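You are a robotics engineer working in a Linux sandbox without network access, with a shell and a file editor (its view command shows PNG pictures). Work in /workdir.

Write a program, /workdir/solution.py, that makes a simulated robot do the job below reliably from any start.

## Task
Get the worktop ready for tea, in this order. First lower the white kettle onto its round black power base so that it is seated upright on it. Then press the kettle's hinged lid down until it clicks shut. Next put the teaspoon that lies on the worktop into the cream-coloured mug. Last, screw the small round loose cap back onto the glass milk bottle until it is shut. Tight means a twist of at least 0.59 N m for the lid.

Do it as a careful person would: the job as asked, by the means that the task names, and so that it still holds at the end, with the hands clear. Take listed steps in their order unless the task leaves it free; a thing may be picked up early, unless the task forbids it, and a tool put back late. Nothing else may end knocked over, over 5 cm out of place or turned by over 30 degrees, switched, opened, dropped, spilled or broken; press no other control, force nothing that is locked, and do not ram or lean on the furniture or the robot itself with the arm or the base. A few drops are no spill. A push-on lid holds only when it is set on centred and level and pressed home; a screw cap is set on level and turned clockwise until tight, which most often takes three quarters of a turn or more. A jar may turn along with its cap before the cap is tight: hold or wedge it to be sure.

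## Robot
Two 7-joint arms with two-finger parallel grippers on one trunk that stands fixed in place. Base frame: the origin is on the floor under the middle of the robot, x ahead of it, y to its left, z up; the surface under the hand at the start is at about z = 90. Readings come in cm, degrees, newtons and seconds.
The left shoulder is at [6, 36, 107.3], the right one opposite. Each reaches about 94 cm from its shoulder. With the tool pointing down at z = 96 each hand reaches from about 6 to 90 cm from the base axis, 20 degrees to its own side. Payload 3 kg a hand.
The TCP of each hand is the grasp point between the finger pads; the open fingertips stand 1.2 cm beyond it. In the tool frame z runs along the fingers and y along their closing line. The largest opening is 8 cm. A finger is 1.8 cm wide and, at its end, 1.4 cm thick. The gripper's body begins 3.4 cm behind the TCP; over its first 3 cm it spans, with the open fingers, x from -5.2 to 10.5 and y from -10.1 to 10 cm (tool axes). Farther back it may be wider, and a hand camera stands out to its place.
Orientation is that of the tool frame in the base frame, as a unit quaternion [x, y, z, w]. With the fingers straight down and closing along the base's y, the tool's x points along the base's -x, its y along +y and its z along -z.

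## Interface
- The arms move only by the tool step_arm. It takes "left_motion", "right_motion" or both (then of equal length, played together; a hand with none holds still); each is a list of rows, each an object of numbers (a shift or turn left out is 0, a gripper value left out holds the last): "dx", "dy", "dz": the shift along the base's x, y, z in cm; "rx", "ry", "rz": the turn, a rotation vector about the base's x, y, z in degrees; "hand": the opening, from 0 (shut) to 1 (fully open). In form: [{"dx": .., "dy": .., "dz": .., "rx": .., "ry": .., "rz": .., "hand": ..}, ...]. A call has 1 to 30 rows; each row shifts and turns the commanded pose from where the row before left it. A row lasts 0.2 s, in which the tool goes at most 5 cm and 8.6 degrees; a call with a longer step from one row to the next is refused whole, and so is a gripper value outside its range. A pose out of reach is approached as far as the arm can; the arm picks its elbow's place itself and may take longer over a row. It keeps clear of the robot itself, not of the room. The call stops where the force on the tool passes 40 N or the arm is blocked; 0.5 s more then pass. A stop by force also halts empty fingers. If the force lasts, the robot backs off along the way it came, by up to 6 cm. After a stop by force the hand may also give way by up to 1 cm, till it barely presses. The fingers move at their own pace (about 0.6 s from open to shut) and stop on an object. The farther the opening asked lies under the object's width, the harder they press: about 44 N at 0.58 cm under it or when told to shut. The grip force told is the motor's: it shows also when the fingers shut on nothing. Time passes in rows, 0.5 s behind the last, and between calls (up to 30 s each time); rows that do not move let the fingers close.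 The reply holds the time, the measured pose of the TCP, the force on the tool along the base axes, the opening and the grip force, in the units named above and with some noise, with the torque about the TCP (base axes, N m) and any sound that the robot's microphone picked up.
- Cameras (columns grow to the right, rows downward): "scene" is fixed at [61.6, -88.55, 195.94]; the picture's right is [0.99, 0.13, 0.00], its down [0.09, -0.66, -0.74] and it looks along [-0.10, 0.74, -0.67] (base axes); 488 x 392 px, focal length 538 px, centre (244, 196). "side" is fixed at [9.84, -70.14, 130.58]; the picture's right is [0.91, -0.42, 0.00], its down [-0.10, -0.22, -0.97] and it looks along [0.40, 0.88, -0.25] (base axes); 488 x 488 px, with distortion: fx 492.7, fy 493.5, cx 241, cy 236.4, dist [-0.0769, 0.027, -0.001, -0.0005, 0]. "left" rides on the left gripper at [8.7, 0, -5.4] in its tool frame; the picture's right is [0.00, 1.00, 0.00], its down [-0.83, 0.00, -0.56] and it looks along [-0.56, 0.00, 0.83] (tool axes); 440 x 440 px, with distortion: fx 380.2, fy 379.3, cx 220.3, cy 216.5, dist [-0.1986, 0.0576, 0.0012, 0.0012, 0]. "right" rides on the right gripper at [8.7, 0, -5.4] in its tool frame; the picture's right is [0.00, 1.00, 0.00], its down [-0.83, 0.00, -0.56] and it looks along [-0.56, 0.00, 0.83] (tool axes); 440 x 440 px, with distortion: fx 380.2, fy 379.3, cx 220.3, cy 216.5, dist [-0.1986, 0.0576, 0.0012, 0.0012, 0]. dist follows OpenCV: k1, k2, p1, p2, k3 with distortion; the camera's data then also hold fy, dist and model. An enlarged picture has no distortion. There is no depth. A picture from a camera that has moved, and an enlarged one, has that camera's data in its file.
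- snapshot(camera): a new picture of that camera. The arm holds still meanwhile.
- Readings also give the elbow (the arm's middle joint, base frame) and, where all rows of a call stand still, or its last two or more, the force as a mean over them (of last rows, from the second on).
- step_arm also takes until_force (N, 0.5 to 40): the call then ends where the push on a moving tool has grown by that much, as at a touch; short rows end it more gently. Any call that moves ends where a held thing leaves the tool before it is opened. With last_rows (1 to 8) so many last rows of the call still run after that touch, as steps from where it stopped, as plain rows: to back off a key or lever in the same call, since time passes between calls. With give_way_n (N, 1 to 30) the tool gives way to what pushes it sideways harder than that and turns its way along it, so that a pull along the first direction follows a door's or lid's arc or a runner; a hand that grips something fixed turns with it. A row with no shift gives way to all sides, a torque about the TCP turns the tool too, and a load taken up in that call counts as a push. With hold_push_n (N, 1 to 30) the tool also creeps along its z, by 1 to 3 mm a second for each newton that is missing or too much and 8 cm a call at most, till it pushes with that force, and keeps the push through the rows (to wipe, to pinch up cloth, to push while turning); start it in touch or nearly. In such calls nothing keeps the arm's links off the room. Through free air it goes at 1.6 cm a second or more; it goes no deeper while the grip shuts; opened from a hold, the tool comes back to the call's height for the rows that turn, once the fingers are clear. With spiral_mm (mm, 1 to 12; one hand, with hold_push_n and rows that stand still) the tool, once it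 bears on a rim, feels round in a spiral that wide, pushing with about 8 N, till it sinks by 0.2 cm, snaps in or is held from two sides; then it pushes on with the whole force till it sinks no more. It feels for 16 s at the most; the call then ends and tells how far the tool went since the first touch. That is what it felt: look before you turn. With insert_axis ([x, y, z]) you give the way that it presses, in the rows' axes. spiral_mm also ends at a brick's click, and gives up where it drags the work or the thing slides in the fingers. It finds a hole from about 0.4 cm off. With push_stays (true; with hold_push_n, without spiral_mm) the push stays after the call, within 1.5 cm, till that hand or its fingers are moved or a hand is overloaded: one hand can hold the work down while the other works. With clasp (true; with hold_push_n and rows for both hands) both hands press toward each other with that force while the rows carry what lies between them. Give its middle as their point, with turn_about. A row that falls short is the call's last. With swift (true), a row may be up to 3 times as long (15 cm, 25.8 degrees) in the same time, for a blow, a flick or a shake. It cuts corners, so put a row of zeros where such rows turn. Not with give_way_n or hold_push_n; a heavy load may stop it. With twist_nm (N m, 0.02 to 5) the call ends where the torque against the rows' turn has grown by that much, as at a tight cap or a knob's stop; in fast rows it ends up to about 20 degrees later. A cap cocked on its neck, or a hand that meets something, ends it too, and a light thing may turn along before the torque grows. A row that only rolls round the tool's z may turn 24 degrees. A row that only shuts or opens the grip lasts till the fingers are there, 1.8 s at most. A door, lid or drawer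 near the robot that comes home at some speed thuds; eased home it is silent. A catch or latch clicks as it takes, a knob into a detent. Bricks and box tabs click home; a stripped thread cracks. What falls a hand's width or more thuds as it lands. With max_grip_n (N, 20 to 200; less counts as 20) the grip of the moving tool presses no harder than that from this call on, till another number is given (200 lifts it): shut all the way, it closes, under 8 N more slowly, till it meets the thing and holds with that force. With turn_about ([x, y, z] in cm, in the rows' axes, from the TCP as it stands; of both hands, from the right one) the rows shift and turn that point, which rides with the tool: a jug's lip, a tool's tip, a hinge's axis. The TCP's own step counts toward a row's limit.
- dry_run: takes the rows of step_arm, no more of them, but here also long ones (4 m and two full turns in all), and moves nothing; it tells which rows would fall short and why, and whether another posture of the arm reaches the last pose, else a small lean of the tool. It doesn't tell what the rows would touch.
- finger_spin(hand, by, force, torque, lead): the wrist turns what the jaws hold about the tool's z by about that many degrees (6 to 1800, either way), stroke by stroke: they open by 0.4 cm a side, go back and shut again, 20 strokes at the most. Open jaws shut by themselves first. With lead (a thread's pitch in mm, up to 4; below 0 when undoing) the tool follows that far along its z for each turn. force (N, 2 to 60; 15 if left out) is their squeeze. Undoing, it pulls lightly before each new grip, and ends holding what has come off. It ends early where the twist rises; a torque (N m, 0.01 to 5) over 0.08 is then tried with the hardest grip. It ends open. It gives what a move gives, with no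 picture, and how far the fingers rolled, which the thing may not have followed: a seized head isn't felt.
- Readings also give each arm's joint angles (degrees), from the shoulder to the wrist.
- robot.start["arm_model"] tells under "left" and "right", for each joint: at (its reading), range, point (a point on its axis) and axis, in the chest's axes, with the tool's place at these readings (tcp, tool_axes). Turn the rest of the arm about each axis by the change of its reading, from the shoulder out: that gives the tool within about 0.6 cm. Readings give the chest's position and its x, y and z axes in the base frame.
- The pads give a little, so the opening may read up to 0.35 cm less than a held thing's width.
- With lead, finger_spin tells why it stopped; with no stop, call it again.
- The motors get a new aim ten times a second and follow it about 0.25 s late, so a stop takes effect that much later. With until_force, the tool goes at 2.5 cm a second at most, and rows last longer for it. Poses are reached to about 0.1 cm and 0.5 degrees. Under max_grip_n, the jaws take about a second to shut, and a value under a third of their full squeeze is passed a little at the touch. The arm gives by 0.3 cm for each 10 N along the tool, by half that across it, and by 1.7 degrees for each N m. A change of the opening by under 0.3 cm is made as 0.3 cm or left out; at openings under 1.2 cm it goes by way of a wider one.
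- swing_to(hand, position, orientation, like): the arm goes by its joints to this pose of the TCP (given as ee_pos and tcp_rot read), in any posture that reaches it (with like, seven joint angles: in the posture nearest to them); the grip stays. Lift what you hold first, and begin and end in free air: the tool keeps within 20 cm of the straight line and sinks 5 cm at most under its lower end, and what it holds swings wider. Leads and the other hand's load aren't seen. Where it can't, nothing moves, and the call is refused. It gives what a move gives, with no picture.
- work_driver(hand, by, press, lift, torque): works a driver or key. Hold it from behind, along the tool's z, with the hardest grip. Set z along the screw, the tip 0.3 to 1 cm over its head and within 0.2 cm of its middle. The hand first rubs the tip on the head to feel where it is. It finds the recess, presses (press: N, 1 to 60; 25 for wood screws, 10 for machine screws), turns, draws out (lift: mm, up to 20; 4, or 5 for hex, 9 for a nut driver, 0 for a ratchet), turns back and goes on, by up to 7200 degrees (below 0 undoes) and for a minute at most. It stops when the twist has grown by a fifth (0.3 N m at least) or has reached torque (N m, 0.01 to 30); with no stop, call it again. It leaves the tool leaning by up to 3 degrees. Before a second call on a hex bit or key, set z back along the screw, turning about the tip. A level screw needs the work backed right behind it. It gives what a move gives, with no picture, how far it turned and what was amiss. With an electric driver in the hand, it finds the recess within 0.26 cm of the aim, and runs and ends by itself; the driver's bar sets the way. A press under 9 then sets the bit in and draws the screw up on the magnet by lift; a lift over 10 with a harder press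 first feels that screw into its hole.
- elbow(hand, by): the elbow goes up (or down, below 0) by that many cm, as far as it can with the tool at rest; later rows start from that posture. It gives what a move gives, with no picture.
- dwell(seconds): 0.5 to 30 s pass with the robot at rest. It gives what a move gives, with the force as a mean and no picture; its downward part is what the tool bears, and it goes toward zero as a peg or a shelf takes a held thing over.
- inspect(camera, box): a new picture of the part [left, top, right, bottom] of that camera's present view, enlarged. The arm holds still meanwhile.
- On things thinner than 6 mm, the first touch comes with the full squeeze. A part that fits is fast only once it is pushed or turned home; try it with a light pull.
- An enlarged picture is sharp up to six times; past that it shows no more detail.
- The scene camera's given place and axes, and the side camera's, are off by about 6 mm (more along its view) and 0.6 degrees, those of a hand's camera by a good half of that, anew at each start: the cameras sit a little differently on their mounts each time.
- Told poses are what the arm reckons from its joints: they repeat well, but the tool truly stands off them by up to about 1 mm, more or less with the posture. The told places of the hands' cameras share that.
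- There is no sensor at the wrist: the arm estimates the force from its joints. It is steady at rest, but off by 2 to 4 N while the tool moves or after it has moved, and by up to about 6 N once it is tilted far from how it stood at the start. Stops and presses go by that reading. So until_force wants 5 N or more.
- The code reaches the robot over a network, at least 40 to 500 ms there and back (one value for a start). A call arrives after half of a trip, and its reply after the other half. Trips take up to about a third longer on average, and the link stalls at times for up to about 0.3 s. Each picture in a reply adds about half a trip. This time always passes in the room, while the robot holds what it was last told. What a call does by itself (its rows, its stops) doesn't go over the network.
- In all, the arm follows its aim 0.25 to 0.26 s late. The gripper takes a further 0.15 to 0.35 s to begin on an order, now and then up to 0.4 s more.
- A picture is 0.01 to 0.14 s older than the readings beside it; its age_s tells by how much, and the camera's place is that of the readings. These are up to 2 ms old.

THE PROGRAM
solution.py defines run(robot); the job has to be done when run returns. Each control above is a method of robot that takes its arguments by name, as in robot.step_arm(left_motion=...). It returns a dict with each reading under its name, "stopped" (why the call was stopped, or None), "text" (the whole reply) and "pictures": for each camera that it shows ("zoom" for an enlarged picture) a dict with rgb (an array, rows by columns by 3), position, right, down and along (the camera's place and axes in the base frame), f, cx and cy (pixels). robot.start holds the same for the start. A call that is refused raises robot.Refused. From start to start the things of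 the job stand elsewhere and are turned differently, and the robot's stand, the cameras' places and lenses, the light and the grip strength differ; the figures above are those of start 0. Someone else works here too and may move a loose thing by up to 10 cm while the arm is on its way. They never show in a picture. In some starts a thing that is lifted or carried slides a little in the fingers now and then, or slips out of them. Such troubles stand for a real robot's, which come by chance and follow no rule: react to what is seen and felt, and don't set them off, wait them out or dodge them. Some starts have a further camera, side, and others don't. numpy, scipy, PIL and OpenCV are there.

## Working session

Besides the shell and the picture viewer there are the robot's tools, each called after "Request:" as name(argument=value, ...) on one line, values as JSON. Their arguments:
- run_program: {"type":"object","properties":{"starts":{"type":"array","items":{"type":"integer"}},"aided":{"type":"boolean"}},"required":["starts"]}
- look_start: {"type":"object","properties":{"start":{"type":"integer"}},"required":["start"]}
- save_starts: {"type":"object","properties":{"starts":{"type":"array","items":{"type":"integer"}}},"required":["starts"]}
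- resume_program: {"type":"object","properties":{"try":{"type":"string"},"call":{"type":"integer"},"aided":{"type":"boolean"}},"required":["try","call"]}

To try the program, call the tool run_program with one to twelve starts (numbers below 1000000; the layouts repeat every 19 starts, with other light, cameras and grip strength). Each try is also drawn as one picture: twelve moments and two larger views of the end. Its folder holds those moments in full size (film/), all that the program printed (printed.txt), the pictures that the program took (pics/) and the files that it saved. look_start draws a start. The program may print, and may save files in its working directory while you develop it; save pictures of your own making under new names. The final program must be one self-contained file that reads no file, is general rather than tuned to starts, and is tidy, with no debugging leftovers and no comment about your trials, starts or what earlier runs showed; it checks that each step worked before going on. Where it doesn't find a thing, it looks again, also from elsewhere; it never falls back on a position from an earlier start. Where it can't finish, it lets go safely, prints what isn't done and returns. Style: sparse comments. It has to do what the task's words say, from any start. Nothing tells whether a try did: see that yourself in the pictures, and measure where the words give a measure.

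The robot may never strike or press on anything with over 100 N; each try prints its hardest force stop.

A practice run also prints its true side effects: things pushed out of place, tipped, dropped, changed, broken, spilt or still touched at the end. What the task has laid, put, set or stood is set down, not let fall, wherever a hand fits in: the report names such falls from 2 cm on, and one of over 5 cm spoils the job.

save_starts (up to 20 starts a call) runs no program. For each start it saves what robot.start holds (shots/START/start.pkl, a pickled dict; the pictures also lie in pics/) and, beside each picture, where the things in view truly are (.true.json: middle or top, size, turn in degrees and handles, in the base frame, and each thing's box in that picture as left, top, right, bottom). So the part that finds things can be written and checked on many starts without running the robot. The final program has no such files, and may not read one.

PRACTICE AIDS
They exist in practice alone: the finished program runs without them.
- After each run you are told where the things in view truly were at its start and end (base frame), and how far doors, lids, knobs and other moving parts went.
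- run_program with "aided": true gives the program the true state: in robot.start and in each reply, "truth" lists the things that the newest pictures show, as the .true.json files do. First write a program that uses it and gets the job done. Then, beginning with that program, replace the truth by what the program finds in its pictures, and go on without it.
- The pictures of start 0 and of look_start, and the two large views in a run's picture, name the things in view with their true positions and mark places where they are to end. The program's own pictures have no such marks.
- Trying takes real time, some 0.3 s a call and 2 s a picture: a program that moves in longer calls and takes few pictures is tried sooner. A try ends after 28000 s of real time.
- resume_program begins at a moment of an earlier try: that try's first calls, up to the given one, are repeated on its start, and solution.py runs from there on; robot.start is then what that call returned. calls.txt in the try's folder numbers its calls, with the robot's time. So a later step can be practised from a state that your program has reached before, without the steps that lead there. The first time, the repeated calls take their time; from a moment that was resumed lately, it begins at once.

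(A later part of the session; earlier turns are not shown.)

```bash
cd /workdir; cat src/i_job.py
```

```text
# ---------------------------------------------------------------- the job

SEAT, CAP_REST, CAP_HOLD, TIGHT = 1.7, 18.4, 1.35, 0.59
SPOON_OPENING, SPOON_WIDTHS = 3.0, (0.08, 1.4)
CAP_OPENING, CAP_WIDTHS = 5.6, (3.9, 4.6)
MUG_ROOM = Solid(cylinders=[*KINDS["mug"].solid.cylinders, (0, 0, 4.8, 0, 6)], balls=KINDS["mug"].solid.balls)
CAPPING_ROOM = Solid(cylinders=[*KINDS["bottle"].solid.cylinders,
                                (0, 0, 5, 18.8, 23), (0, 0, 12, 22.5, 34), (0, 0, 8, 34, 60)])
Capping = namedtuple("Capping", "holder grasp plan move score")


def spoon_grips(along, lean, skew=0, roll=180):
    """Tool poses in the spoon's frame, with the fingertips just over the worktop."""
    height = 0.1 + 1.2 * np.cos(np.radians(lean)) + 0.9 * np.abs(np.sin(np.radians(lean)))
    return tool_pose(xyz(along, 0, height), skew, lean, roll)


class Tea(Porter):
    """The steps of the job; each may be begun anew after trouble."""

    # ------------------------------------------------------------ kettle

    def seatings(self, hand, stands, n=3000):
        """Ways of carrying the kettle onto its base; stands(yaws) gives where it starts for each final yaw."""
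        seat, grasp = place(self.at["base"]) + SEAT * UP, by_handle(1500)
        ends = upright(seat, yaw_of(self.room) + 180 + draw(-110, 110, 1500))[:, None]
        tools = (ends @ grasp.poses[:, None])[:, 0]
        plans = self.space(hand, "kettle", opening=grasp.opening).sift(
            chain(backed(tools, 8), (tools, 2)), Task(self.kinds["kettle"].solid, ends))
        if not plans:
            raise Trouble("the kettle's base is out of reach")
        index = RNG.choice([plan.index for plan in plans], n)
        yaws = yaw_of(ends[index, 0])
        starts = stands(yaws)
        swing = either_way(yaws - yaw_of(starts))
        track = self.tracks("kettle", starts, seat, swing)
        return self.carries(hand, "kettle", grasp._replace(poses=grasp.poses[index]), track, -0.004 * np.abs(swing))

    def turnings(self, hand, n=1500):
        """Ways of turning the kettle on the worktop so that it can then be carried by its handle."""
        kettle = self.at["kettle"]

        def free(poses):
            return (self.room_around("kettle", poses) > 2.5) & self.on_worktop(poses, 9)

        def stands(yaws):
            shifts = level(RNG.normal(0, 7, (4, len(yaws), 3)))
            poses = upright(place(kettle) + shifts, yaws + RNG.normal(0, 50, len(yaws)))
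            return poses[np.argmax([free(row) for row in poses], 0), np.arange(len(yaws))]

        onward = list(itertools.islice((plan for plan in self.seatings(hand, stands) if free(plan.track[0])), 30))
        if not onward:
            return []
        goals = np.resize([plan.track[0] for plan in onward], (n, 4, 4))
        swing = either_way(yaw_of(goals) - yaw_of(kettle))
        track = self.tracks("kettle", kettle, place(goals), swing)
        merit = np.resize([plan.score for plan in onward], n) - 0.008 * np.abs(swing)
        return (self.carries(hand, "kettle", by_handle(n), track, merit)
                or self.carries(hand, "kettle", by_rim(n), track, merit))

    def feel_for_seat(self, hand, name, tool):
        """Lowers the kettle onto its base; where it bears early, it feels round for the recess. Tells whether it is in."""
        heights = [self.stand(hand, name, tool)]
        if not 0.15 < heights[0] <= ASKEW:
            return -0.8 < heights[0] <= 0.15
        tools = shifted(tool, np.vstack([[0, 0, 0], 1.3 * heading(np.arange(0, 360, 60))]))

        def probe(pose):
            self.rig.move(hand, np.array([lifted(self.rig.pose(hand), 1.2), lifted(pose, 1.6)]), 0.5, ease=1)
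            return self.set_down(hand, name, pose)

        for pose in tools[1:]:
            heights.append(probe(pose))
            if heights[-1] <= 0.15:
                return True
        if np.ptp(heights) < 0.3:
            raise Trouble("the base's recess is not to be felt")
        return probe(tools[np.argmin(heights)]) < max(heights) - 0.25

    def seat_kettle(self):
        self.survey()
        if "base" not in self.stowed:
            self.locate("base")
        self.locate("kettle")
        hand = self.hands_for(place(self.at["base"]))[0]
        plans = self.seatings(hand, lambda _: self.at["kettle"])
        if not plans:
            self.carry(hand, "kettle", self.turnings(hand))
            self.locate("kettle")
            plans = self.seatings(hand, lambda _: self.at["kettle"])
        seated = self.carry(hand, "kettle", plans, self.feel_for_seat)
        self.stowed |= {"kettle", "base"}
        self.locate("kettle")
        if not seated or norm(level(place(self.at["kettle"]) - place(self.at["base"]))) > 1.5:
            raise Trouble("the kettle is not seated on its base")

    # ------------------------------------------------------------ lid

    def finger_ways(self, hand, tips, spread, lid_angle, merit=0.0):
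        """Paths that take the shut fingers' tips through rows of points in the kettle's frame; with their plans."""
        n = len(tips)
        axes = tool_pose((0, 0, 0), 180 + draw(-spread, spread, n), draw(15, 78, n), draw(0, 360, n))[:, None, :3, :3]
        paths = self.at["kettle"] @ backed(frame(tips, axes), 1.0)
        task = Task(kettle_kind(lid_angle).solid, self.at["kettle"])
        return paths, self.space(hand, "kettle", opening=0).sift(paths, task, merit, 1200, thrift=0.02)

    def lid_pushes(self, hand):
        return self.finger_ways(hand, np.tile(polyline([(13, 0, 28.6), (4, 0, 28.6)], 3), (800, 1, 1)), 100, 55)

    def lid_presses(self, hand, n=1500):
        """Presses on the knob or, where that is out of reach, on the lid beside it."""
        spots = xyz(draw(-3, 2.5, n), RNG.choice([-3.6, 3.6], n), 20.4)
        spots[::3] = apply(lid_frame(0), KNOB)
        return self.finger_ways(hand, spots[:, None] + np.outer([5, 2.5, 0], UP), 180, 0, spots[:, 2] - 0.3 * spots[:, 0])

    def shut_lid(self):
        rig, hand, shut = self.rig, self.hands_for(place(self.at["kettle"]))[0], kettle_kind(0)
        rig.grip(hand, 0)
        if self.kinds["kettle"] is KINDS["kettle"]:
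            paths, plans = self.lid_pushes(hand)
            path = paths[self.reach(hand, plans).index]
            rig.glide(hand, path, 0.5, until_force=7)
            rig.move(hand, path[0])
            if marked([self.look_at("kettle", 24)], shut.marks, self.at["kettle"], self.room) < 0.5:
                raise Trouble("the kettle's lid is still up")
            self.kinds["kettle"] = shut
        paths, plans = self.lid_presses(hand)
        path = paths[self.reach(hand, plans).index]
        pressed = rig.glide(hand, lifted(path[-1], -1), 0.3, until_force=7 if rig.clicks else 20)
        rig.move(hand, path[0])
        if not pressed:
            raise Trouble("the kettle's lid is not to be felt")

    # ------------------------------------------------------------ spoon

    def spoon_picks(self, hand, spoons, grips, merit=0.0):
        paths = chain(lifted(spoons @ grips, 11), (spoons @ grips, 3))
        task = Task(KINDS["spoon"].solid, spoons[..., None, :, :])
        return self.space(hand, "spoon", opening=SPOON_OPENING).sift(paths, task, merit)

    def spoon_drops(self, hand, held, posture=None, n=200):
        """Paths that stand the spoon in the mug, bowl first, and then leave it; with their plans."""
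        azimuth = draw(0, 360, n)
        tips = frame(place(self.at["mug"]) + 1.2 * heading(azimuth) + 0.6 * UP,
                     turn(UP, azimuth) @ turn(LEFT, draw(70, 82, n)))
        tools = tips @ frame(-SPOON_TIP) @ held
        paths = chain(lifted(tools, 12), (tools, 4), (lifted(backed(tools, 4), 5), 2))
        space = self.space(hand, "spoon", "mug", opening=SPOON_OPENING, posture=posture)
        return paths, space.sift(paths, Task(MUG_ROOM, self.at["mug"]), thrift=0.015)

    def plan_spoon(self, n=600):
        """The hand, its grasp and its plans for picking the spoon up so that it can go into the mug."""
        along, lean = draw(-5, -3, n), draw(0, 45, n)
        grasp = Grasp(spoon_grips(along, lean), SPOON_OPENING, SPOON_WIDTHS)
        merit, options = -0.03 * np.abs(lean - 25) - 0.4 * np.abs(along + 3.6), []
        self.park(*HANDS)
        for hand in HANDS:
            for pick in self.spoon_picks(hand, self.at["spoon"], grasp.poses, merit)[:40:4]:
                drops = self.spoon_drops(hand, grasp.poses[pick.index], pick.posture)[1]
                options += [(pick.score + drop.score, hand, pick) for drop in drops[:1]]
        options.sort(key=lambda option: -option[0])
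        return options and (options[0][1], grasp, [pick for _, hand, pick in options if hand == options[0][1]])

    def spoon_shifts(self, n=2000):
        """The hand and its plans for laying a hemmed-in spoon where it can be gripped well."""
        spoon = self.at["spoon"]
        goals = upright(place(spoon) + level(RNG.normal(0, 12, (n, 3))), draw(0, 360, n))
        goals = goals[(self.room_around("spoon", goals) > 4) & self.on_worktop(goals, 10)]
        for hand in self.hands_for(place(spoon)):
            plans = self.spoon_picks(hand, goals, spoon_grips(-3.6, 25))[:40]
            if plans:
                ends, skew = np.resize(goals[[plan.index for plan in plans]], (n, 4, 4)), draw(-35, 35, n)
                grips = lifted(spoon_grips(draw(-2, 1.5, n), draw(-55, 55, n), skew, RNG.choice([0, 180], n)), 0.2)
                track = self.tracks("spoon", spoon, place(ends), wrap(yaw_of(ends) - yaw_of(spoon) - skew))
                plans = self.carries(hand, "spoon", Grasp(grips, 4.0, SPOON_WIDTHS), track, -0.03 * np.abs(skew))
            if plans:
                return hand, plans
        raise Trouble("there is no way to take the spoon")

    def see_spoon(self, hand, held):
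        """The tool's pose in the frame of the spoon that it holds, or None if the spoon's bowl does not show."""
        rig = self.rig
        held, score = spoon_in_hand(rig.snapshot(hand), rig.pose(hand), held, rig.opening(hand) < 0.35)
        return held if score > 0.17 else None

    def aim_spoon(self, hand, grasp, held):
        """Brings the spoon over the mug; gives the path that takes it in, and how it sits in the fingers."""
        for _ in range(4):
            paths, plans = self.spoon_drops(hand, held)
            path = paths[self.bring(hand, "spoon", held, plans).index]
            self.check_hold(hand, "spoon", grasp)
            planned, held = apply(path[4] @ inv(held), SPOON_TIP), self.see_spoon(hand, held)
            if held is None:
                break
            miss = planned - apply(path[4] @ inv(held), SPOON_TIP)
            if norm(miss) < 0.9:
                return shifted(path, miss), held
        raise Trouble("the spoon does not sit well in the fingers")

    def insert_spoon(self):
        rig = self.rig
        self.locate("spoon")
        choice = self.plan_spoon()
        if not choice:
            hand, plans = self.spoon_shifts()
            self.carry(hand, "spoon", plans)
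            self.locate("spoon")
            choice = self.plan_spoon()
        if not choice:
            raise Trouble("there is no way to get the spoon into the mug")
        hand, grasp, picks = choice
        with self.holding(hand, "spoon", grasp, picks) as held:
            path, held = self.aim_spoon(hand, grasp, held)
            rig.move(hand, np.array([path[0], lifted(path[4], 1.5)]), 1.0, until_force=6)
            if self.see_spoon(hand, held) is not None:
                raise Trouble("the spoon's bowl still shows, so it is not in the mug")
            if self.set_down(hand, "spoon", path[4]) < -0.9:
                raise Trouble("the mug's bottom is not to be felt")
            rig.grip(hand, SPOON_OPENING)
            rig.move(hand, path[5:], 1.0, ease=2)

    def put_spoon(self):
        self.at.pop("spoon", None)
        self.survey()
        self.locate("mug")
        if "spoon" in self.at:
            self.kinds["mug"] = KINDS["mug"]
            self.insert_spoon()
        self.kinds["mug"] = mug_kind(True)
        if not any(spoon_in_mug(self.look_at("mug", distance), self.at["mug"]) > 0.4 for distance in (24, 20, 28)):
            raise Trouble("the spoon is not in the mug")
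        self.stowed.add("spoon")

    # ------------------------------------------------------------ bottle

    def body_grips(self, hand, stands, merit):
        """Tool poses at which a hand holds the bottle's body at each of the stands, with their plans."""
        n = len(stands)
        tools = backed(tool_pose(place(lifted(stands, draw(5, 7.5, n))), draw(0, 360, n), draw(82, 91, n), 180), 0.6)
        space, task = self.space(hand, "bottle", opening=8), Task(CAPPING_ROOM, stands[:, None])
        return tools, space.sift(chain(backed(tools, 9), (tools, 3)), task, merit, 1500)

    def cap_picks(self, hand, stand, **setting):
        grasp = Grasp(tool_pose(CAP_HOLD * UP, np.arange(0, 360, 10.0)), 6.5, CAP_WIDTHS)
        tools = self.at["cap"] @ grasp.poses
        space = self.space(hand, "cap", "bottle", opening=grasp.opening, extra=[(stand, KINDS["bottle"].solid)], **setting)
        return grasp, space.sift(chain(lifted(tools, 10), (tools, 3)), self.task("cap"), thrift=0.015)

    def twists(self, hand, stand, **setting):
        """Sweeps by which a hand can turn the cap clockwise after it has come down on the bottle, with their plans."""
        sweeps, rolls = (grid.ravel() for grid in np.meshgrid([310, 260, 160], np.arange(0, 360, 10.0)))
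        heights = CAP_REST + CAP_HOLD + np.r_[5, 2.5, np.zeros(17)]
        turned = np.outer(sweeps, np.r_[0, 0, np.linspace(0, 1, 17)])
        paths = tool_pose(place(stand) + heights[:, None] * UP, rolls[:, None] - turned)
        space = self.space(hand, "bottle", "cap", opening=CAP_OPENING, **setting)
        return sweeps, space.sift(paths, merit=0.01 * sweeps, thrift=0.01)

    def bottle_moves(self, goal, leeway=0.0, n=500):
        """The hand and its plans for carrying the bottle to a point, or within some leeway of it."""
        misses = draw(0, leeway, n)
        goals = goal + misses[:, None] * heading(draw(0, 360, n))
        for hand in self.hands_for((place(self.at["bottle"]) + goal) / 2):
            track = self.tracks("bottle", self.at["bottle"], goals, np.zeros(n))
            plans = self.carries(hand, "bottle", by_neck(n), track, -misses)
            if plans:
                break
        return hand, plans

    def cappings(self, n=1200):
        """Ways to cap the bottle: the hand that holds it, its grasp and plan, and how the bottle gets there."""
        bottle = self.at["bottle"]
        stands = upright(apply(self.room, xyz(draw(6 - DEPTH, -44, n), draw(-100, -20, n), 0)), yaw_of(bottle))
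        stands = np.concatenate([stands[self.room_around("bottle", stands) > 3], np.tile(bottle, (80, 1, 1))])
        stands = stands[norm(place(stands) - place(self.at["cap"])) > 13]
        way, options = norm(place(stands) - place(bottle)), []
        for holder in HANDS:
            tools, plans = self.body_grips(holder, stands, 3.0 * (way < 0.1) - 0.03 * way)
            best = {plan.index: plan for plan in plans[::-1]}
            options += [(holder, plan, tools[plan.index]) for plan in best.values()]
        for holder, plan, tool in sorted(options, key=lambda option: -option[1].score)[:60]:
            stand, capper = stands[plan.index], partner(holder)
            beside = self.rig.arms[holder].solve(tool[None], plan.posture[None])[0][0]
            twists = self.twists(capper, stand, beside=beside)[1]
            picks = twists and self.cap_picks(capper, stand, beside=beside, posture=twists[0].posture)[1]
            move = self.bottle_moves(place(stand)) if picks and way[plan.index] > 0.1 else None
            if picks and (not move or move[1]):
                score = plan.score + twists[0].score + picks[0].score + (move[1][0].score if move else 5)
                yield Capping(holder, Grasp(inv(stand) @ tool, 8, (6.5, 7.6)), plan, move, score)

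    def screw(self, hand, sweep):
        """Turns the cap in strokes until the wrist feels it tight; tells the greatest twist that it took."""
        rig, twists = self.rig, []

        def strain(readings):
            return max(readings) - np.median(twists[:8]) if readings else 0.0

        for attempt in range(6):
            turned = strained = 0
            while turned < sweep and strained < 40 and strain(twists) < TIGHT + 0.25:
                easy = strain(twists[-3:]) < 0.3
                step = min(15 if easy else 5, sweep - turned)
                rig.roll(hand, -step, 5 if easy else 2.5, **({"hold_push_n": 6} if easy else {}))
                turned, strained = turned + step, strained + step * (not easy)
                twists.append(rig.twist(hand))
            if attempt == 0 and turned < 160:
                rig.roll(hand, turned, 5)
                raise Trouble("the cap sits cocked on the neck")
            if strain(twists) > TIGHT + 0.15:
                break
            rig.grip(hand, CAP_OPENING)
            rig.roll(hand, turned, 8)
            rig.grip(hand, 0)
        return strain(twists)

    def cap_is_held(self, picture, cap):
        """Whether a picture shows the cap level at its pose in the fingers, or a little lower."""
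        return max(likeness([picture], KINDS["cap"], lifted(cap, -sunk), []) for sunk in np.arange(0, 0.9, 0.1)) > SURE

    def screw_cap_on(self, hand):
        """Picks the cap up, sets it on the bottle and screws it down; tells the twist that it took."""
        rig, plans = self.rig, self.twists(hand, self.at["bottle"])[1]
        if not plans:
            raise Trouble("there is no way to turn the cap")
        grasp, plans = self.cap_picks(hand, self.at["bottle"], posture=plans[0].posture)
        with self.holding(hand, "cap", grasp, plans) as held:
            held = inv(fit([rig.snapshot(hand)], KINDS["cap"], rig.pose(hand) @ inv(held), [])) @ rig.pose(hand)
            sweeps, plans = self.twists(hand, self.at["bottle"])
            sweep = sweeps[self.bring(hand, "cap", held, plans).index]
            picture, cap = rig.snapshot(hand), rig.pose(hand) @ inv(held)
            if not (self.has_hold(hand, grasp) and self.cap_is_held(picture, cap)):
                raise Trouble("the cap does not sit well in the fingers")
            tool = shifted(rig.pose(hand), place(self.confirm("bottle", picture)) + CAP_REST * UP - place(cap))
            rig.move(hand, np.array([lifted(tool, 4), lifted(tool, 2)]), 1.0, until_force=6)
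            height = self.set_down(hand, "cap", tool)
            if not -0.6 < height < 1.0:
                raise Trouble("the cap does not meet the bottle's mouth")
            if height > 0.2:
                rig.grip(hand, 5.0)
                rig.move(hand, tool, 0.3, until_force=6)
                rig.grip(hand, 0)
            twist = self.screw(hand, sweep)
            rig.grip(hand, CAP_OPENING)
            self.rise(hand)
        return twist

    def cap_bottle(self):
        rig = self.rig
        self.survey()
        self.locate("cap")
        self.locate("bottle")
        self.park(*HANDS)
        cappings = list(itertools.islice(self.cappings(), 8))
        if not cappings:
            raise Trouble("there is no place where the bottle can be capped")
        holder, grasp, plan, move, _ = max(cappings, key=lambda capping: capping.score)
        if move:
            self.carry(move[0], "bottle", move[1])
            self.park(partner(holder))
        rig.grip(holder, grasp.opening)
        self.reach(holder, [plan])
        with self.gripping(holder, "bottle", grasp):
            twist = self.screw_cap_on(partner(holder))
            self.kinds["bottle"] = bottle_kind(True)
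            self.stowed.add("cap")
        if twist < TIGHT + 0.05:
            raise Trouble("the cap is not tight")

    def return_bottle(self):
        """Puts the bottle back where it was taken from, if it had to be moved."""
        if "bottle" in self.origins:
            self.survey()
            self.locate("bottle")
            home = place(self.origins["bottle"])
            if norm(place(self.at["bottle"]) - home) > 3:
                self.park(*HANDS)
                hand, plans = self.bottle_moves(home, 2.5)
                self.carry(hand, "bottle", plans)
                self.locate("bottle")

    def stand_clear(self):
        self.park(*HANDS)


def achieved(step, attempts=8):
    for _ in range(attempts):
        try:
            step()
            return True
        except Trouble as trouble:
            print(f"{step.__name__}: {trouble}")
    return False


def run(robot):
    tea = Tea(Rig(robot))
    job = {"seat the kettle on its base": tea.seat_kettle, "shut the kettle's lid": tea.shut_lid,
           "put the teaspoon into the mug": tea.put_spoon, "screw the cap onto the bottle": tea.cap_bottle}
    tidying = {"put the bottle back": tea.return_bottle, "take the hands clear": tea.stand_clear}
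    undone = list(itertools.dropwhile(lambda words: achieved(job[words]), job))
    undone += [words for words, step in tidying.items() if not achieved(step)]
    print("Not done: " + "; ".join(undone) if undone else "All done.")
```

```bash
cd /workdir; cat src/a_head.py src/b_arm.py src/c_rig.py
```

```text
"""Tea things: seat the kettle, shut its lid, put the teaspoon in the mug, cap the milk bottle.

Lengths are in cm, angles in degrees, forces in N. Poses are 4 x 4 matrices in the robot's base
frame, and most helpers take whole batches of them.
"""
import itertools
from collections import namedtuple
from contextlib import contextmanager, suppress

import cv2
import numpy as np
from numpy.linalg import inv
from scipy import ndimage
from scipy.spatial import KDTree
from scipy.spatial.transform import Rotation

TOP = 90.0
AHEAD, LEFT, UP = np.eye(3)
HANDS = ("left", "right")
RNG = np.random.default_rng(1)


class Trouble(Exception):
    """A step did not go as planned."""


# ---------------------------------------------------------------- geometry

def norm(v):
    return np.sqrt(np.einsum("...i,...i", v, v))


def unit(v):
    v = np.asarray(v, float)
    return v / np.maximum(norm(v), 1e-9)[..., None]


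def xyz(x, y, z):
    return np.stack(np.broadcast_arrays(x, y, z), -1).astype(float)


def heading(angle):
    return xyz(np.cos(np.radians(angle)), np.sin(np.radians(angle)), 0)


def bearing(v):
    return np.degrees(np.arctan2(v[..., 1], v[..., 0]))


def wrap(angle):
    return (angle + 180.0) % 360.0 - 180.0


def level(v, z=0.0):
    return xyz(v[..., 0], v[..., 1], z)


def spin(vector):
    """Rotation matrix of a rotation vector."""
    angle = np.radians(norm(vector))[..., None, None]
    cross = np.cross(np.eye(3), unit(vector)[..., None, :])
    return np.eye(3) + np.sin(angle) * cross + (1 - np.cos(angle)) * (cross @ cross)


def turn(axis, angle):
    return spin(np.asarray(angle, float)[..., None] * axis)


def turn_between(a, b):
    """Rotation vector that takes the orientation of pose a to that of pose b."""
    m = b[..., :3, :3] @ np.swapaxes(a[..., :3, :3], -1, -2)
    sine = xyz(m[..., 2, 1] - m[..., 1, 2], m[..., 0, 2] - m[..., 2, 0], m[..., 1, 0] - m[..., 0, 1])
    return unit(sine) * np.degrees(np.arctan2(norm(sine), np.einsum("...ii", m) - 1))[..., None]


def frame(position=(0, 0, 0), axes=np.eye(3)):
    T = np.zeros(np.broadcast_shapes(np.shape(position)[:-1], axes.shape[:-2]) + (4, 4))
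    T[..., :3, :3], T[..., :3, 3], T[..., 3, 3] = axes, position, 1
    return T


def upright(position, yaw=0.0):
    return frame(position, turn(UP, yaw))


def place(T):
    return T[..., :3, 3]


def yaw_of(T):
    return bearing(T[..., :3, 0])


def apply(T, points):
    """Points (..., n, 3) or one point, taken out of the frames T."""
    points = np.asarray(points, float)
    moved = points @ np.swapaxes(T[..., :3, :3], -1, -2)
    return moved + (place(T) if points.ndim == 1 else place(T)[..., None, :])


def shifted(T, by):
    return frame(place(T) + by, T[..., :3, :3])


def lifted(T, height):
    return shifted(T, xyz(0, 0, height))


def backed(T, distance):
    return shifted(T, -np.asarray(distance)[..., None] * T[..., :3, 2])


def tool_pose(position, azimuth, lean=0.0, roll=0.0):
    """Fingers lean from straight down toward the azimuth; at roll 0 the camera is on the underside."""
    return frame(position, turn(UP, azimuth) @ turn(LEFT, 180 - np.asarray(lean)) @ turn(UP, roll))


def blend(a, b, count):
    """Poses (..., count, 4, 4) on the straight way from a, which is left out, to b."""
    part = np.arange(1, count + 1)[:, None] / count
    return frame(place(a)[..., None, :] + part * (place(b) - place(a))[..., None, :],
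                 spin(part * turn_between(a, b)[..., None, :]) @ a[..., None, :3, :3])


def chain(first, *legs):
    """A path from the first pose through legs (pose, count of steps)."""
    parts = [first[..., None, :, :]]
    for goal, count in legs:
        parts.append(blend(parts[-1][..., -1, :, :], goal, count))
    batch = np.broadcast_shapes(*(part.shape[:-3] for part in parts))
    return np.concatenate([np.broadcast_to(part, batch + part.shape[-3:]) for part in parts], -3)


def resample(path, step, angle, ease=0):
    """Poses along a path, at most step and angle apart, with some slower ones at either end."""
    shifts, turns = np.diff(place(path), axis=0), turn_between(path[:-1], path[1:])
    marks = np.r_[0, np.cumsum(np.maximum(norm(shifts) / step, norm(turns) / angle) + 1e-6)]
    rows = np.arange(int(np.ceil(marks[-1])) + ease)
    speed = np.minimum(np.minimum(rows + 1, len(rows) - rows), ease + 1)
    at = np.interp(np.cumsum(speed) / speed.sum() * marks[-1], marks, np.arange(len(marks)))
    leg = np.minimum(at.astype(int), len(shifts) - 1)
    part = (at - leg)[:, None]
    return frame(place(path)[leg] + part * shifts[leg], spin(part * turns[leg]) @ path[leg, :3, :3])


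def spacing(a, b):
    """Distances between all points of a and all points of b."""
    square = (a * a).sum(-1)[..., None] + (b * b).sum(-1)[..., None, :] - 2 * a @ np.swapaxes(b, -1, -2)
    return np.sqrt(np.maximum(square, 0))


def polyline(corners, step):
    """Evenly spread points along a line through the corners; further columns are interpolated too."""
    corners = np.array(corners, float)
    marks = np.r_[0, np.cumsum(norm(np.diff(corners[:, :3], axis=0)))]
    at = np.linspace(0, marks[-1], int(marks[-1] / step) + 2)
    return np.stack([np.interp(at, marks, column) for column in corners.T], -1)


def draw(low, high, count):
    return RNG.uniform(low, high, count)


# ---------------------------------------------------------------- the arms

# Balls (joint, x, y, z, radius) that cover the right arm at zero readings, from its shoulder.
LINK_BALLS = np.array([
    (1, 0, -7.5, 0, 6.0), (1, 0, -2, -6, 6.5), (1, 0, 0, -14, 6.5), (1, 0, 0, -24, 8.0),
    (2, 0, 7.5, 0, 6.0), (2, 0, 3, 6, 6.5), (2, 0, 0, 13, 6.2), (2, 0, 0, 19, 6.2),
    (3, 1, 1, 25, 6.2), (3, 5, 3.5, 29, 6.0), (3, 8.2, 6, 31.6, 5.8),
    (4, 8.2, -6, 31.6, 5.8), (4, 8.2, 0, 31.6, 5.8), (4, 4, -3.5, 35, 6.0), (4, 0.3, -0.5, 40, 6.2),
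    (5, 0, 0.5, 47, 6.2), (5, 0, 5, 52, 4.8), (5, 0, 7.7, 57, 3.8), (5, 0, 8.7, 62.5, 4.0),
    (5, 0, 8.2, 70, 5.2), (5, 0, 3, 70, 5.5),
    (6, 0, -1, 70, 5.2), (6, -8.8, 0, 66, 5.0), (6, -7.5, 0, 71, 5.4), (7, -8.8, 0, 77, 4.8)], float)
# Balls (x, y, z, radius) in the tool frame: hand body, wrist buttons, camera and its mount.
HAND_BALLS = np.array(
    [(0, y, -5.6, 2.2) for y in np.linspace(-8.2, 8.2, 7)]
    + [(0, y, -8.0, 3.0) for y in np.linspace(-7.6, 7.6, 5)]
    + [(0, 6.2, -12.2, 3.0), (0, -6.2, -12.2, 3.0), (9.0, 0, -5.8, 2.0), (6.0, 0, -7.8, 1.4)]
    + [(-4.0, y, z, 1.5) for y in (-1.0, 1.0) for z in (-5.6, -7.6)], float)
LINKS, BODY = len(LINK_BALLS), len(LINK_BALLS) + len(HAND_BALLS)
REST = np.array([0.0, -32.0, 0.0, 105.0, 0.0, 100.0, 0.0])


def finger_balls(opening):
    return np.array([(0, s * (opening / 2 + y), z, r) for s in (-1, 1)
                     for y, z, r in ((0.7, 0.3, 1.0), (1.2, -2.0, 1.4))], float)


class Arm:
    """Kinematics of one arm, for many postures at once."""

    def __init__(self, model, chest, mirrored):
        self.low, self.high = np.array(model["range"], float).T
        self.axes = unit(model["axis"])
        self.points = np.array(model["point"], float) + chest
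        self.shoulder = self.points[0].copy()
        tcp = frame(np.array(model["tcp"]) + chest, Rotation.from_matrix(np.array(model["tool_axes"]).T).as_matrix())
        links = self.links(-np.array(model["at"], float)[None])[0]
        self.axes = np.einsum("jab,jb->ja", links[:, :3, :3], self.axes)
        self.points = np.array([apply(T, p) for T, p in zip(links, self.points)])
        self.tcp = links[6] @ tcp
        self.ball_link = LINK_BALLS[:, 0].astype(int) - 1
        self.ball_place = LINK_BALLS[:, 1:4] * [1, -1 if mirrored else 1, 1] + self.shoulder
        stock = RNG.uniform(np.maximum(self.low + 8, -150), np.minimum(self.high - 8, 195), (100000, 7))
        poses = np.concatenate([self.pose(part) for part in np.split(stock, 20)])
        useful = (np.abs(place(poses)[:, 2] - TOP - 25) < 35) & (place(poses)[:, 0] > -10) & (poses[:, 2, 2] < 0.4)
        self.stock, self.index = stock[useful], KDTree(np.c_[place(poses), 20 * poses[:, :3, 2]][useful])

    def links(self, q):
        K = np.cross(np.eye(3), self.axes[:, None, :])
        twist = frame(-(K @ self.points[..., None])[..., 0], K)
        twist[:, 3, 3] = 0
        a = np.radians(q)[..., None, None]
        T = np.eye(4) + np.sin(a) * twist + (1 - np.cos(a)) * (twist @ twist)
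        for j in range(1, 7):
            T[:, j] = T[:, j - 1] @ T[:, j]
        return T

    def pose(self, q):
        return self.links(np.reshape(q, (-1, 7)))[:, 6].reshape(np.shape(q)[:-1] + (4, 4)) @ self.tcp

    def solve(self, goals, q, rounds=30, damping=0.05):
        """Damped least squares from the postures q; gives the postures and which of them arrived."""
        q, busy = np.array(q, float), np.arange(len(q))
        for _ in range(rounds):
            links = self.links(q[busy])
            tool = links[:, 6] @ self.tcp
            miss = np.c_[(place(goals[busy]) - place(tool)) / 30, np.radians(turn_between(tool, goals[busy]))]
            far = norm(miss) > 1.5e-3
            busy, links, tool, miss = busy[far], links[far], tool[far], miss[far]
            if not len(busy):
                break
            axes = (links[..., :3, :3] @ self.axes[..., None])[..., 0]
            points = (links[..., :3, :3] @ self.points[..., None])[..., 0] + place(links)
            Jt = np.concatenate([np.cross(axes, place(tool)[:, None] - points) / 30, axes], -1)
            miss *= np.minimum(1, 0.6 / norm(miss))[:, None]
            step = Jt @ np.linalg.solve(Jt.transpose(0, 2, 1) @ Jt + damping ** 2 * np.eye(6), miss[..., None])
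            q[busy] = np.clip(q[busy] + np.degrees(step[..., 0]), self.low, self.high)
        return q, ~np.isin(np.arange(len(q)), busy)

    def seeds(self, goals):
        """For each goal, one of the stored postures that bring the tool near it."""
        near = self.index.query(np.c_[place(goals), 20 * goals[:, :3, 2]], 12)[1]
        q = self.stock[near[np.arange(len(goals)), RNG.integers(0, 12, len(goals))]]
        poses, middle = self.pose(q), (self.low[6] + self.high[6]) / 2
        roll = bearing((inv(poses) @ goals)[:, :3, 0]) * np.sign(self.axes[6] @ self.tcp[:3, 2])
        q[:, 6] = np.clip(middle + wrap(q[:, 6] + roll - middle), self.low[6], self.high[6])
        return q

    def slack(self, q):
        return np.minimum(q - self.low, self.high - q).min(-1)

    def balls(self, q, riding):
        """Centres (posture, ball, xyz) and radii of the links' balls, then of those riding on the tool."""
        links = self.links(q)
        own = links[:, self.ball_link]
        centres = (own[..., :3, :3] @ self.ball_place[..., None])[..., 0] + place(own)
        return (np.concatenate([centres, apply(links[:, 6] @ self.tcp, riding[:, :3])], 1),
                np.r_[LINK_BALLS[:, 4], riding[:, 3]])


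# ---------------------------------------------------------------- obstacles and path planning

class Solid:
    """Boxes (three ranges), upright cylinders (x, y, radius, low, high) and balls (x, y, z, radius)."""

    def __init__(self, boxes=(), cylinders=(), balls=()):
        self.boxes = np.array(boxes, float).reshape(-1, 3, 2)
        self.cylinders = np.array(cylinders, float).reshape(-1, 5)
        self.balls = np.array(balls, float).reshape(-1, 4)
        hoops = [np.c_[[x, y, z] + (r - 1) * heading(np.arange(0, 360, 25)), np.ones(15)]
                 for x, y, r, low, high in self.cylinders for z in np.arange(low + 1, high, 3.0)]
        self.shell = np.vstack(hoops + [self.balls])
        corners = np.vstack([self.boxes[..., 0], self.boxes[..., 1], self.shell[:, :3] - self.shell[:, 3:] - 3,
                             self.shell[:, :3] + self.shell[:, 3:] + 3])
        self.bounds = corners.min(0) - 12, corners.max(0) + 12

    def distance(self, points):
        """Distance of points from the surface, negative inside; only near ones are told exactly."""
        result = np.full(points.shape[:-1], 20.0)
        near = ((points > self.bounds[0]) & (points < self.bounds[1])).all(-1)
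        points, best = points[near], result[near]
        for box in self.boxes:
            out = np.abs(points - box.mean(1)) - (box[:, 1] - box[:, 0]) / 2
            best = np.minimum(best, norm(np.maximum(out, 0)) + np.minimum(out.max(-1, initial=-99), 0))
        for x, y, radius, low, high in self.cylinders:
            side = np.hypot(points[:, 0] - x, points[:, 1] - y) - radius
            end = np.abs(points[:, 2] - (low + high) / 2) - (high - low) / 2
            best = np.minimum(best, np.hypot(side.clip(0), end.clip(0)) + np.minimum(np.maximum(side, end), 0))
        if len(self.balls):
            best = np.minimum(best, (spacing(points, self.balls[:, :3]) - self.balls[:, 3]).min(-1))
        result[near] = best
        return result


def distance_to(placed, points):
    """Distance of points from the nearest of some solids, each given as (pose, solid)."""
    return np.min([solid.distance(apply(inv(pose), points)) for pose, solid in placed], 0)


Plan = namedtuple("Plan", "index posture score")
Task = namedtuple("Task", "solid poses")


class Space:
    """The room that one arm and its hand have among the obstacles and over the worktop."""

    def __init__(self, arm, posture, obstacles, worktop, opening):
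        self.arm, self.posture, self.obstacles, self.worktop = arm, posture, obstacles, worktop
        self.riding, self.pits = np.vstack([HAND_BALLS, finger_balls(opening)]), []

    def laden(self, balls, pits):
        """Adds a small load, which is not to be taken into the pits."""
        self.riding, self.pits = np.vstack([self.riding, balls]), pits
        return self

    def gaps(self, centres, radii, body, task):
        """Least gap of balls; at a task only the first so many keep off the worktop and its thing.

        Gaps to these two count for more, as their places are known best."""
        least = (distance_to(self.obstacles, centres) - radii).min(-1)
        if task is not None:
            centres, radii = centres[..., :body, :], radii[:body]
            least = np.minimum(least, 2.5 * (task.solid.distance(apply(inv(task.poses), centres)) - radii).min(-1) + 0.5)
        return np.minimum(least, 1.5 * (distance_to([self.worktop], centres) - radii).min(-1))

    def clearance(self, q, task=None):
        """Least gap for each posture; the arm's links count with an extra margin."""
        centres, radii = self.arm.balls(q.reshape(-1, 7), self.riding)
        padded = radii + (np.arange(len(radii)) < LINKS)
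        least = self.gaps(centres[:, 4:].reshape(q.shape[:-1] + (-1, 3)), padded[4:], BODY - 4, task)
        for near, far, margin in ((slice(0, 8), slice(19, None), 1.5), (slice(8, 19), slice(LINKS, None), -1.0)):
            own = spacing(centres[:, near], centres[:, far]) - radii[near, None] - radii[far]
            least = np.minimum(least, own.min((1, 2)).reshape(least.shape) - margin)
        if self.pits:
            least = np.minimum(least, distance_to(self.pits, centres[:, -1]).reshape(least.shape))
        return least

    def passable(self, paths, task, need=0.4):
        """The numbers of the paths along which the hand alone has room."""
        index = np.flatnonzero(norm(place(paths) - self.arm.shoulder).max(1) < 100)
        for step in RNG.permutation(paths.shape[1]):
            here = task and Task(task.solid, np.broadcast_to(task.poses, paths.shape)[index, step])
            centres = apply(paths[index, step], self.riding[:, :3])
            index = index[self.gaps(centres, self.riding[:, 3], len(HAND_BALLS), here) > need]
        return index

    def sift(self, paths, task=None, merit=0.0, tries=600, need=0.4, thrift=0.004):
        """Ranks the tool paths (path, step) that the arm can follow, each with a posture to start in.

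        A task gives the solid that is handled and its pose at every step. Thrift favours postures near the present one."""
        index = self.passable(paths, task, need)
        if not len(index):
            return []
        index = np.resize(RNG.permutation(index), tries)
        q = self.arm.seeds(paths[index, 0])
        q[::4] = self.posture + RNG.normal(0, 12, q[::4].shape)
        q, fine = self.arm.solve(paths[index, 0], q)
        index, track, stride = index[fine], q[fine, None], np.zeros(fine.sum())
        for step in range(1, paths.shape[1]):
            q, fine = self.arm.solve(paths[index, step], track[:, -1], rounds=7, damping=0.02)
            stride = np.maximum(stride, np.abs(q - track[:, -1]).max(1, initial=0))
            fine &= stride < 28
            index, track, stride = index[fine], np.concatenate([track, q[:, None]], 1)[fine], stride[fine]
        if not len(index):
            return []
        gap = self.clearance(track, task and Task(task.solid, np.broadcast_to(task.poses, paths.shape)[index]))
        slack = self.arm.slack(track).min(1)
        score = (np.minimum(gap.min(1), 3) + 0.3 * np.minimum(gap, 4).mean(1) + 0.12 * np.minimum(slack, 18)
                 - 0.05 * stride + np.broadcast_to(merit, len(paths))[index]
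                 - thrift * norm(track[:, 0] - self.posture) - 0.003 * norm(track[:, 0, :5] - REST[:5]))
        return [Plan(index[i], track[i, 0], score[i]) for i in np.argsort(-score) if gap[i].min() > need and slack[i] > 4]

    def route(self, goal, margin=2.5, rounds=700):
        """Postures that lead to the goal by straight joint moves (bidirectional RRT), or None."""
        start = self.posture
        ends = self.clearance(np.array([start, goal])) - 0.15

        def free(a, b):
            q = np.linspace(a, b, int(np.abs(b - a).max() / 2.0) + 2)
            need = np.minimum(ends[0] + 0.08 * norm(q - start), ends[1] + 0.08 * norm(q - goal))
            return (self.clearance(q) >= np.minimum(need, margin)).all()

        def grow(tree, target):
            nodes, parents = tree
            i = int(np.argmin(norm(np.array(nodes) - target)))
            way = target - nodes[i]
            new = nodes[i] + way * min(1.0, RNG.uniform(15, 70) / max(norm(way), 1e-6))
            if not free(nodes[i], new):
                return None
            nodes.append(new)
            parents.append(i)
            return new

        def branch(tree):
            i, out = len(tree[0]) - 1, []
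            while i >= 0:
                out.append(tree[0][i])
                i = tree[1][i]
            return out

        if free(start, goal):
            return [start, goal]
        trees = [([start], [-1]), ([goal], [-1])]
        for k in range(rounds):
            target = start + RNG.uniform() * (goal - start) + RNG.normal(0, 30 + 0.1 * k, 7)
            reached = new = grow(trees[k % 2], np.clip(target, self.arm.low + 4, self.arm.high - 4))
            while reached is not None:
                reached = grow(trees[1 - k % 2], new)
                if reached is not None and norm(reached - new) < 1e-6:
                    return self.shorten(branch(trees[0])[::-1] + branch(trees[1])[1:], free)
        return None

    @staticmethod
    def shorten(path, free):
        for _ in range(30):
            if len(path) < 3:
                break
            i, j = np.sort(RNG.choice(len(path) - 1, 2, replace=False))
            a, b = (path[k] + RNG.uniform() * (path[k + 1] - path[k]) for k in (i, j))
            if free(a, b):
                path = path[:i + 1] + [a, b] + path[j + 1:]
        out, i = [path[0]], 0
        while i < len(path) - 1:
            i = next(j for j in range(len(path) - 1, i, -1) if j == i + 1 or free(path[i], path[j]))
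            out.append(path[i])
        return out


# ---------------------------------------------------------------- the robot

def partner(hand):
    return HANDS[1 - HANDS.index(hand)]


class Rig:
    """The robot's controls, in poses and postures."""
    clicks = 0

    def __init__(self, robot):
        self.robot, self.read, self.arms, self.mounts = robot, dict(robot.start), {}, {}
        for hand in HANDS:
            data = self.read["pictures"][hand]
            self.arms[hand] = Arm(self.read["arm_model"][hand], np.array(self.read["chest position"]), hand == "left")
            self.mounts[hand] = true_mount(data, inv(self.pose(hand)) @ camera_pose(data), self.opening(hand))

    def call(self, name, **arguments):
        try:
            reply = getattr(self.robot, name)(**arguments)
        except self.robot.Refused as refusal:
            raise Trouble(f"{name} was refused: {refusal}") from refusal
        self.read.update(reply)
        self.clicks += "click" in str(reply.get("heard"))
        return reply

    def pose(self, hand):
        return frame(self.read[hand + "_ee_pos"], Rotation.from_quat(self.read[hand + "_tcp_rot"]).as_matrix())

    def joints(self, hand):
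        return np.array(self.read[hand + "_joint angles"], float)

    def opening(self, hand):
        return self.read[hand + "_gripper_width"]

    def weight(self, hand):
        return -self.read[hand + "_force"][2]

    def twist(self, hand):
        return self.read[hand + "_wrist_torque"][2]

    def snapshot(self, hand):
        self.call("dwell", seconds=0.5)
        tool = self.pose(hand)
        picture = Picture(self.call("snapshot", camera=hand)["pictures"][hand], tool @ self.mounts[hand])
        for side in (-1, 1):
            picture.blank(apply(tool, (FINGER_HULL + [0, self.opening(hand) / 2, 0]) * [1, side, 1]))
        return picture

    def rows(self, hand, rows, **options):
        return self.call("step_arm", **{hand + "_motion": rows}, **options)

    def grip(self, hand, opening):
        self.rows(hand, [{"hand": opening / 8}, {}, {}], max_grip_n=200)

    def glide(self, hand, path, step=3.0, angle=7.0, ease=0, **options):
        """Takes the tool along a path of poses; tells why it was stopped, if it was."""
        def rows_for(poses, slow):
            return np.concatenate([poses[:1], resample(poses, step, angle, slow)])

        path = rows_for(np.concatenate([self.pose(hand)[None], path.reshape(-1, 4, 4)]), 0)
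        marks = np.linspace(0, len(path) - 1, -(-len(path) // (28 - ease)) + 1).astype(int)
        for a, b in itertools.pairwise(marks):
            poses = rows_for(path[a:b + 1], ease)
            changes = np.c_[np.diff(place(poses), axis=0), turn_between(poses[:-1], poses[1:])].round(4)
            rows = [dict(zip(("dx", "dy", "dz", "rx", "ry", "rz"), row)) for row in changes.tolist()]
            stopped = self.rows(hand, rows, **options)["stopped"]
            if stopped:
                return stopped
        return None

    def move(self, hand, path, *pace, **options):
        stopped = self.glide(hand, path, *pace, **options)
        if stopped or norm(place(self.pose(hand)) - place(path.reshape(-1, 4, 4)[-1])) > 1.5:
            raise Trouble(f"the {hand} hand did not get where it should: {stopped}")

    def roll(self, hand, angle, pace, **options):
        """Turns the tool about the upright through its TCP, and gives way a little to a push from the side."""
        tool, push = self.pose(hand), level(np.array(self.read[hand + "_force"]))
        axes = turn(UP, np.linspace(0, angle, 9)[1:]) @ tool[:3, :3]
        self.move(hand, frame(place(tool) + 0.008 * push, axes), 1.0, pace, **options)

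    def travel(self, hand, route):
        """Follows a route of postures in swings that each keep near their straight line."""
        arm = self.arms[hand]

        def straight(tips):
            return (norm(tips - np.linspace(tips[0], tips[-1], len(tips))).max() < 9
                    and tips[:, 2].min() > tips[[0, -1], 2].min() - 3)

        for a, b in itertools.pairwise(route):
            for count in itertools.count(int(np.abs(b - a).max() // 100) + 1):
                q = np.linspace(a, b, 8 * count + 1)
                if all(straight(place(arm.pose(q[8 * k:8 * k + 9]))) for k in range(count)):
                    break
            for stop, goal in zip(q[8::8], arm.pose(q[8::8])):
                reply = self.call("swing_to", hand=hand, position=place(goal).tolist(), like=stop.tolist(),
                                  orientation=Rotation.from_matrix(goal[:3, :3]).as_quat().tolist())
                meant, reached = arm.balls(np.array([stop, self.joints(hand)]), HAND_BALLS)[0]
                if reply["stopped"] or norm(reached - meant).max() > 6:
                    raise Trouble(f"the {hand} arm left its way: {reply['stopped']}")
```

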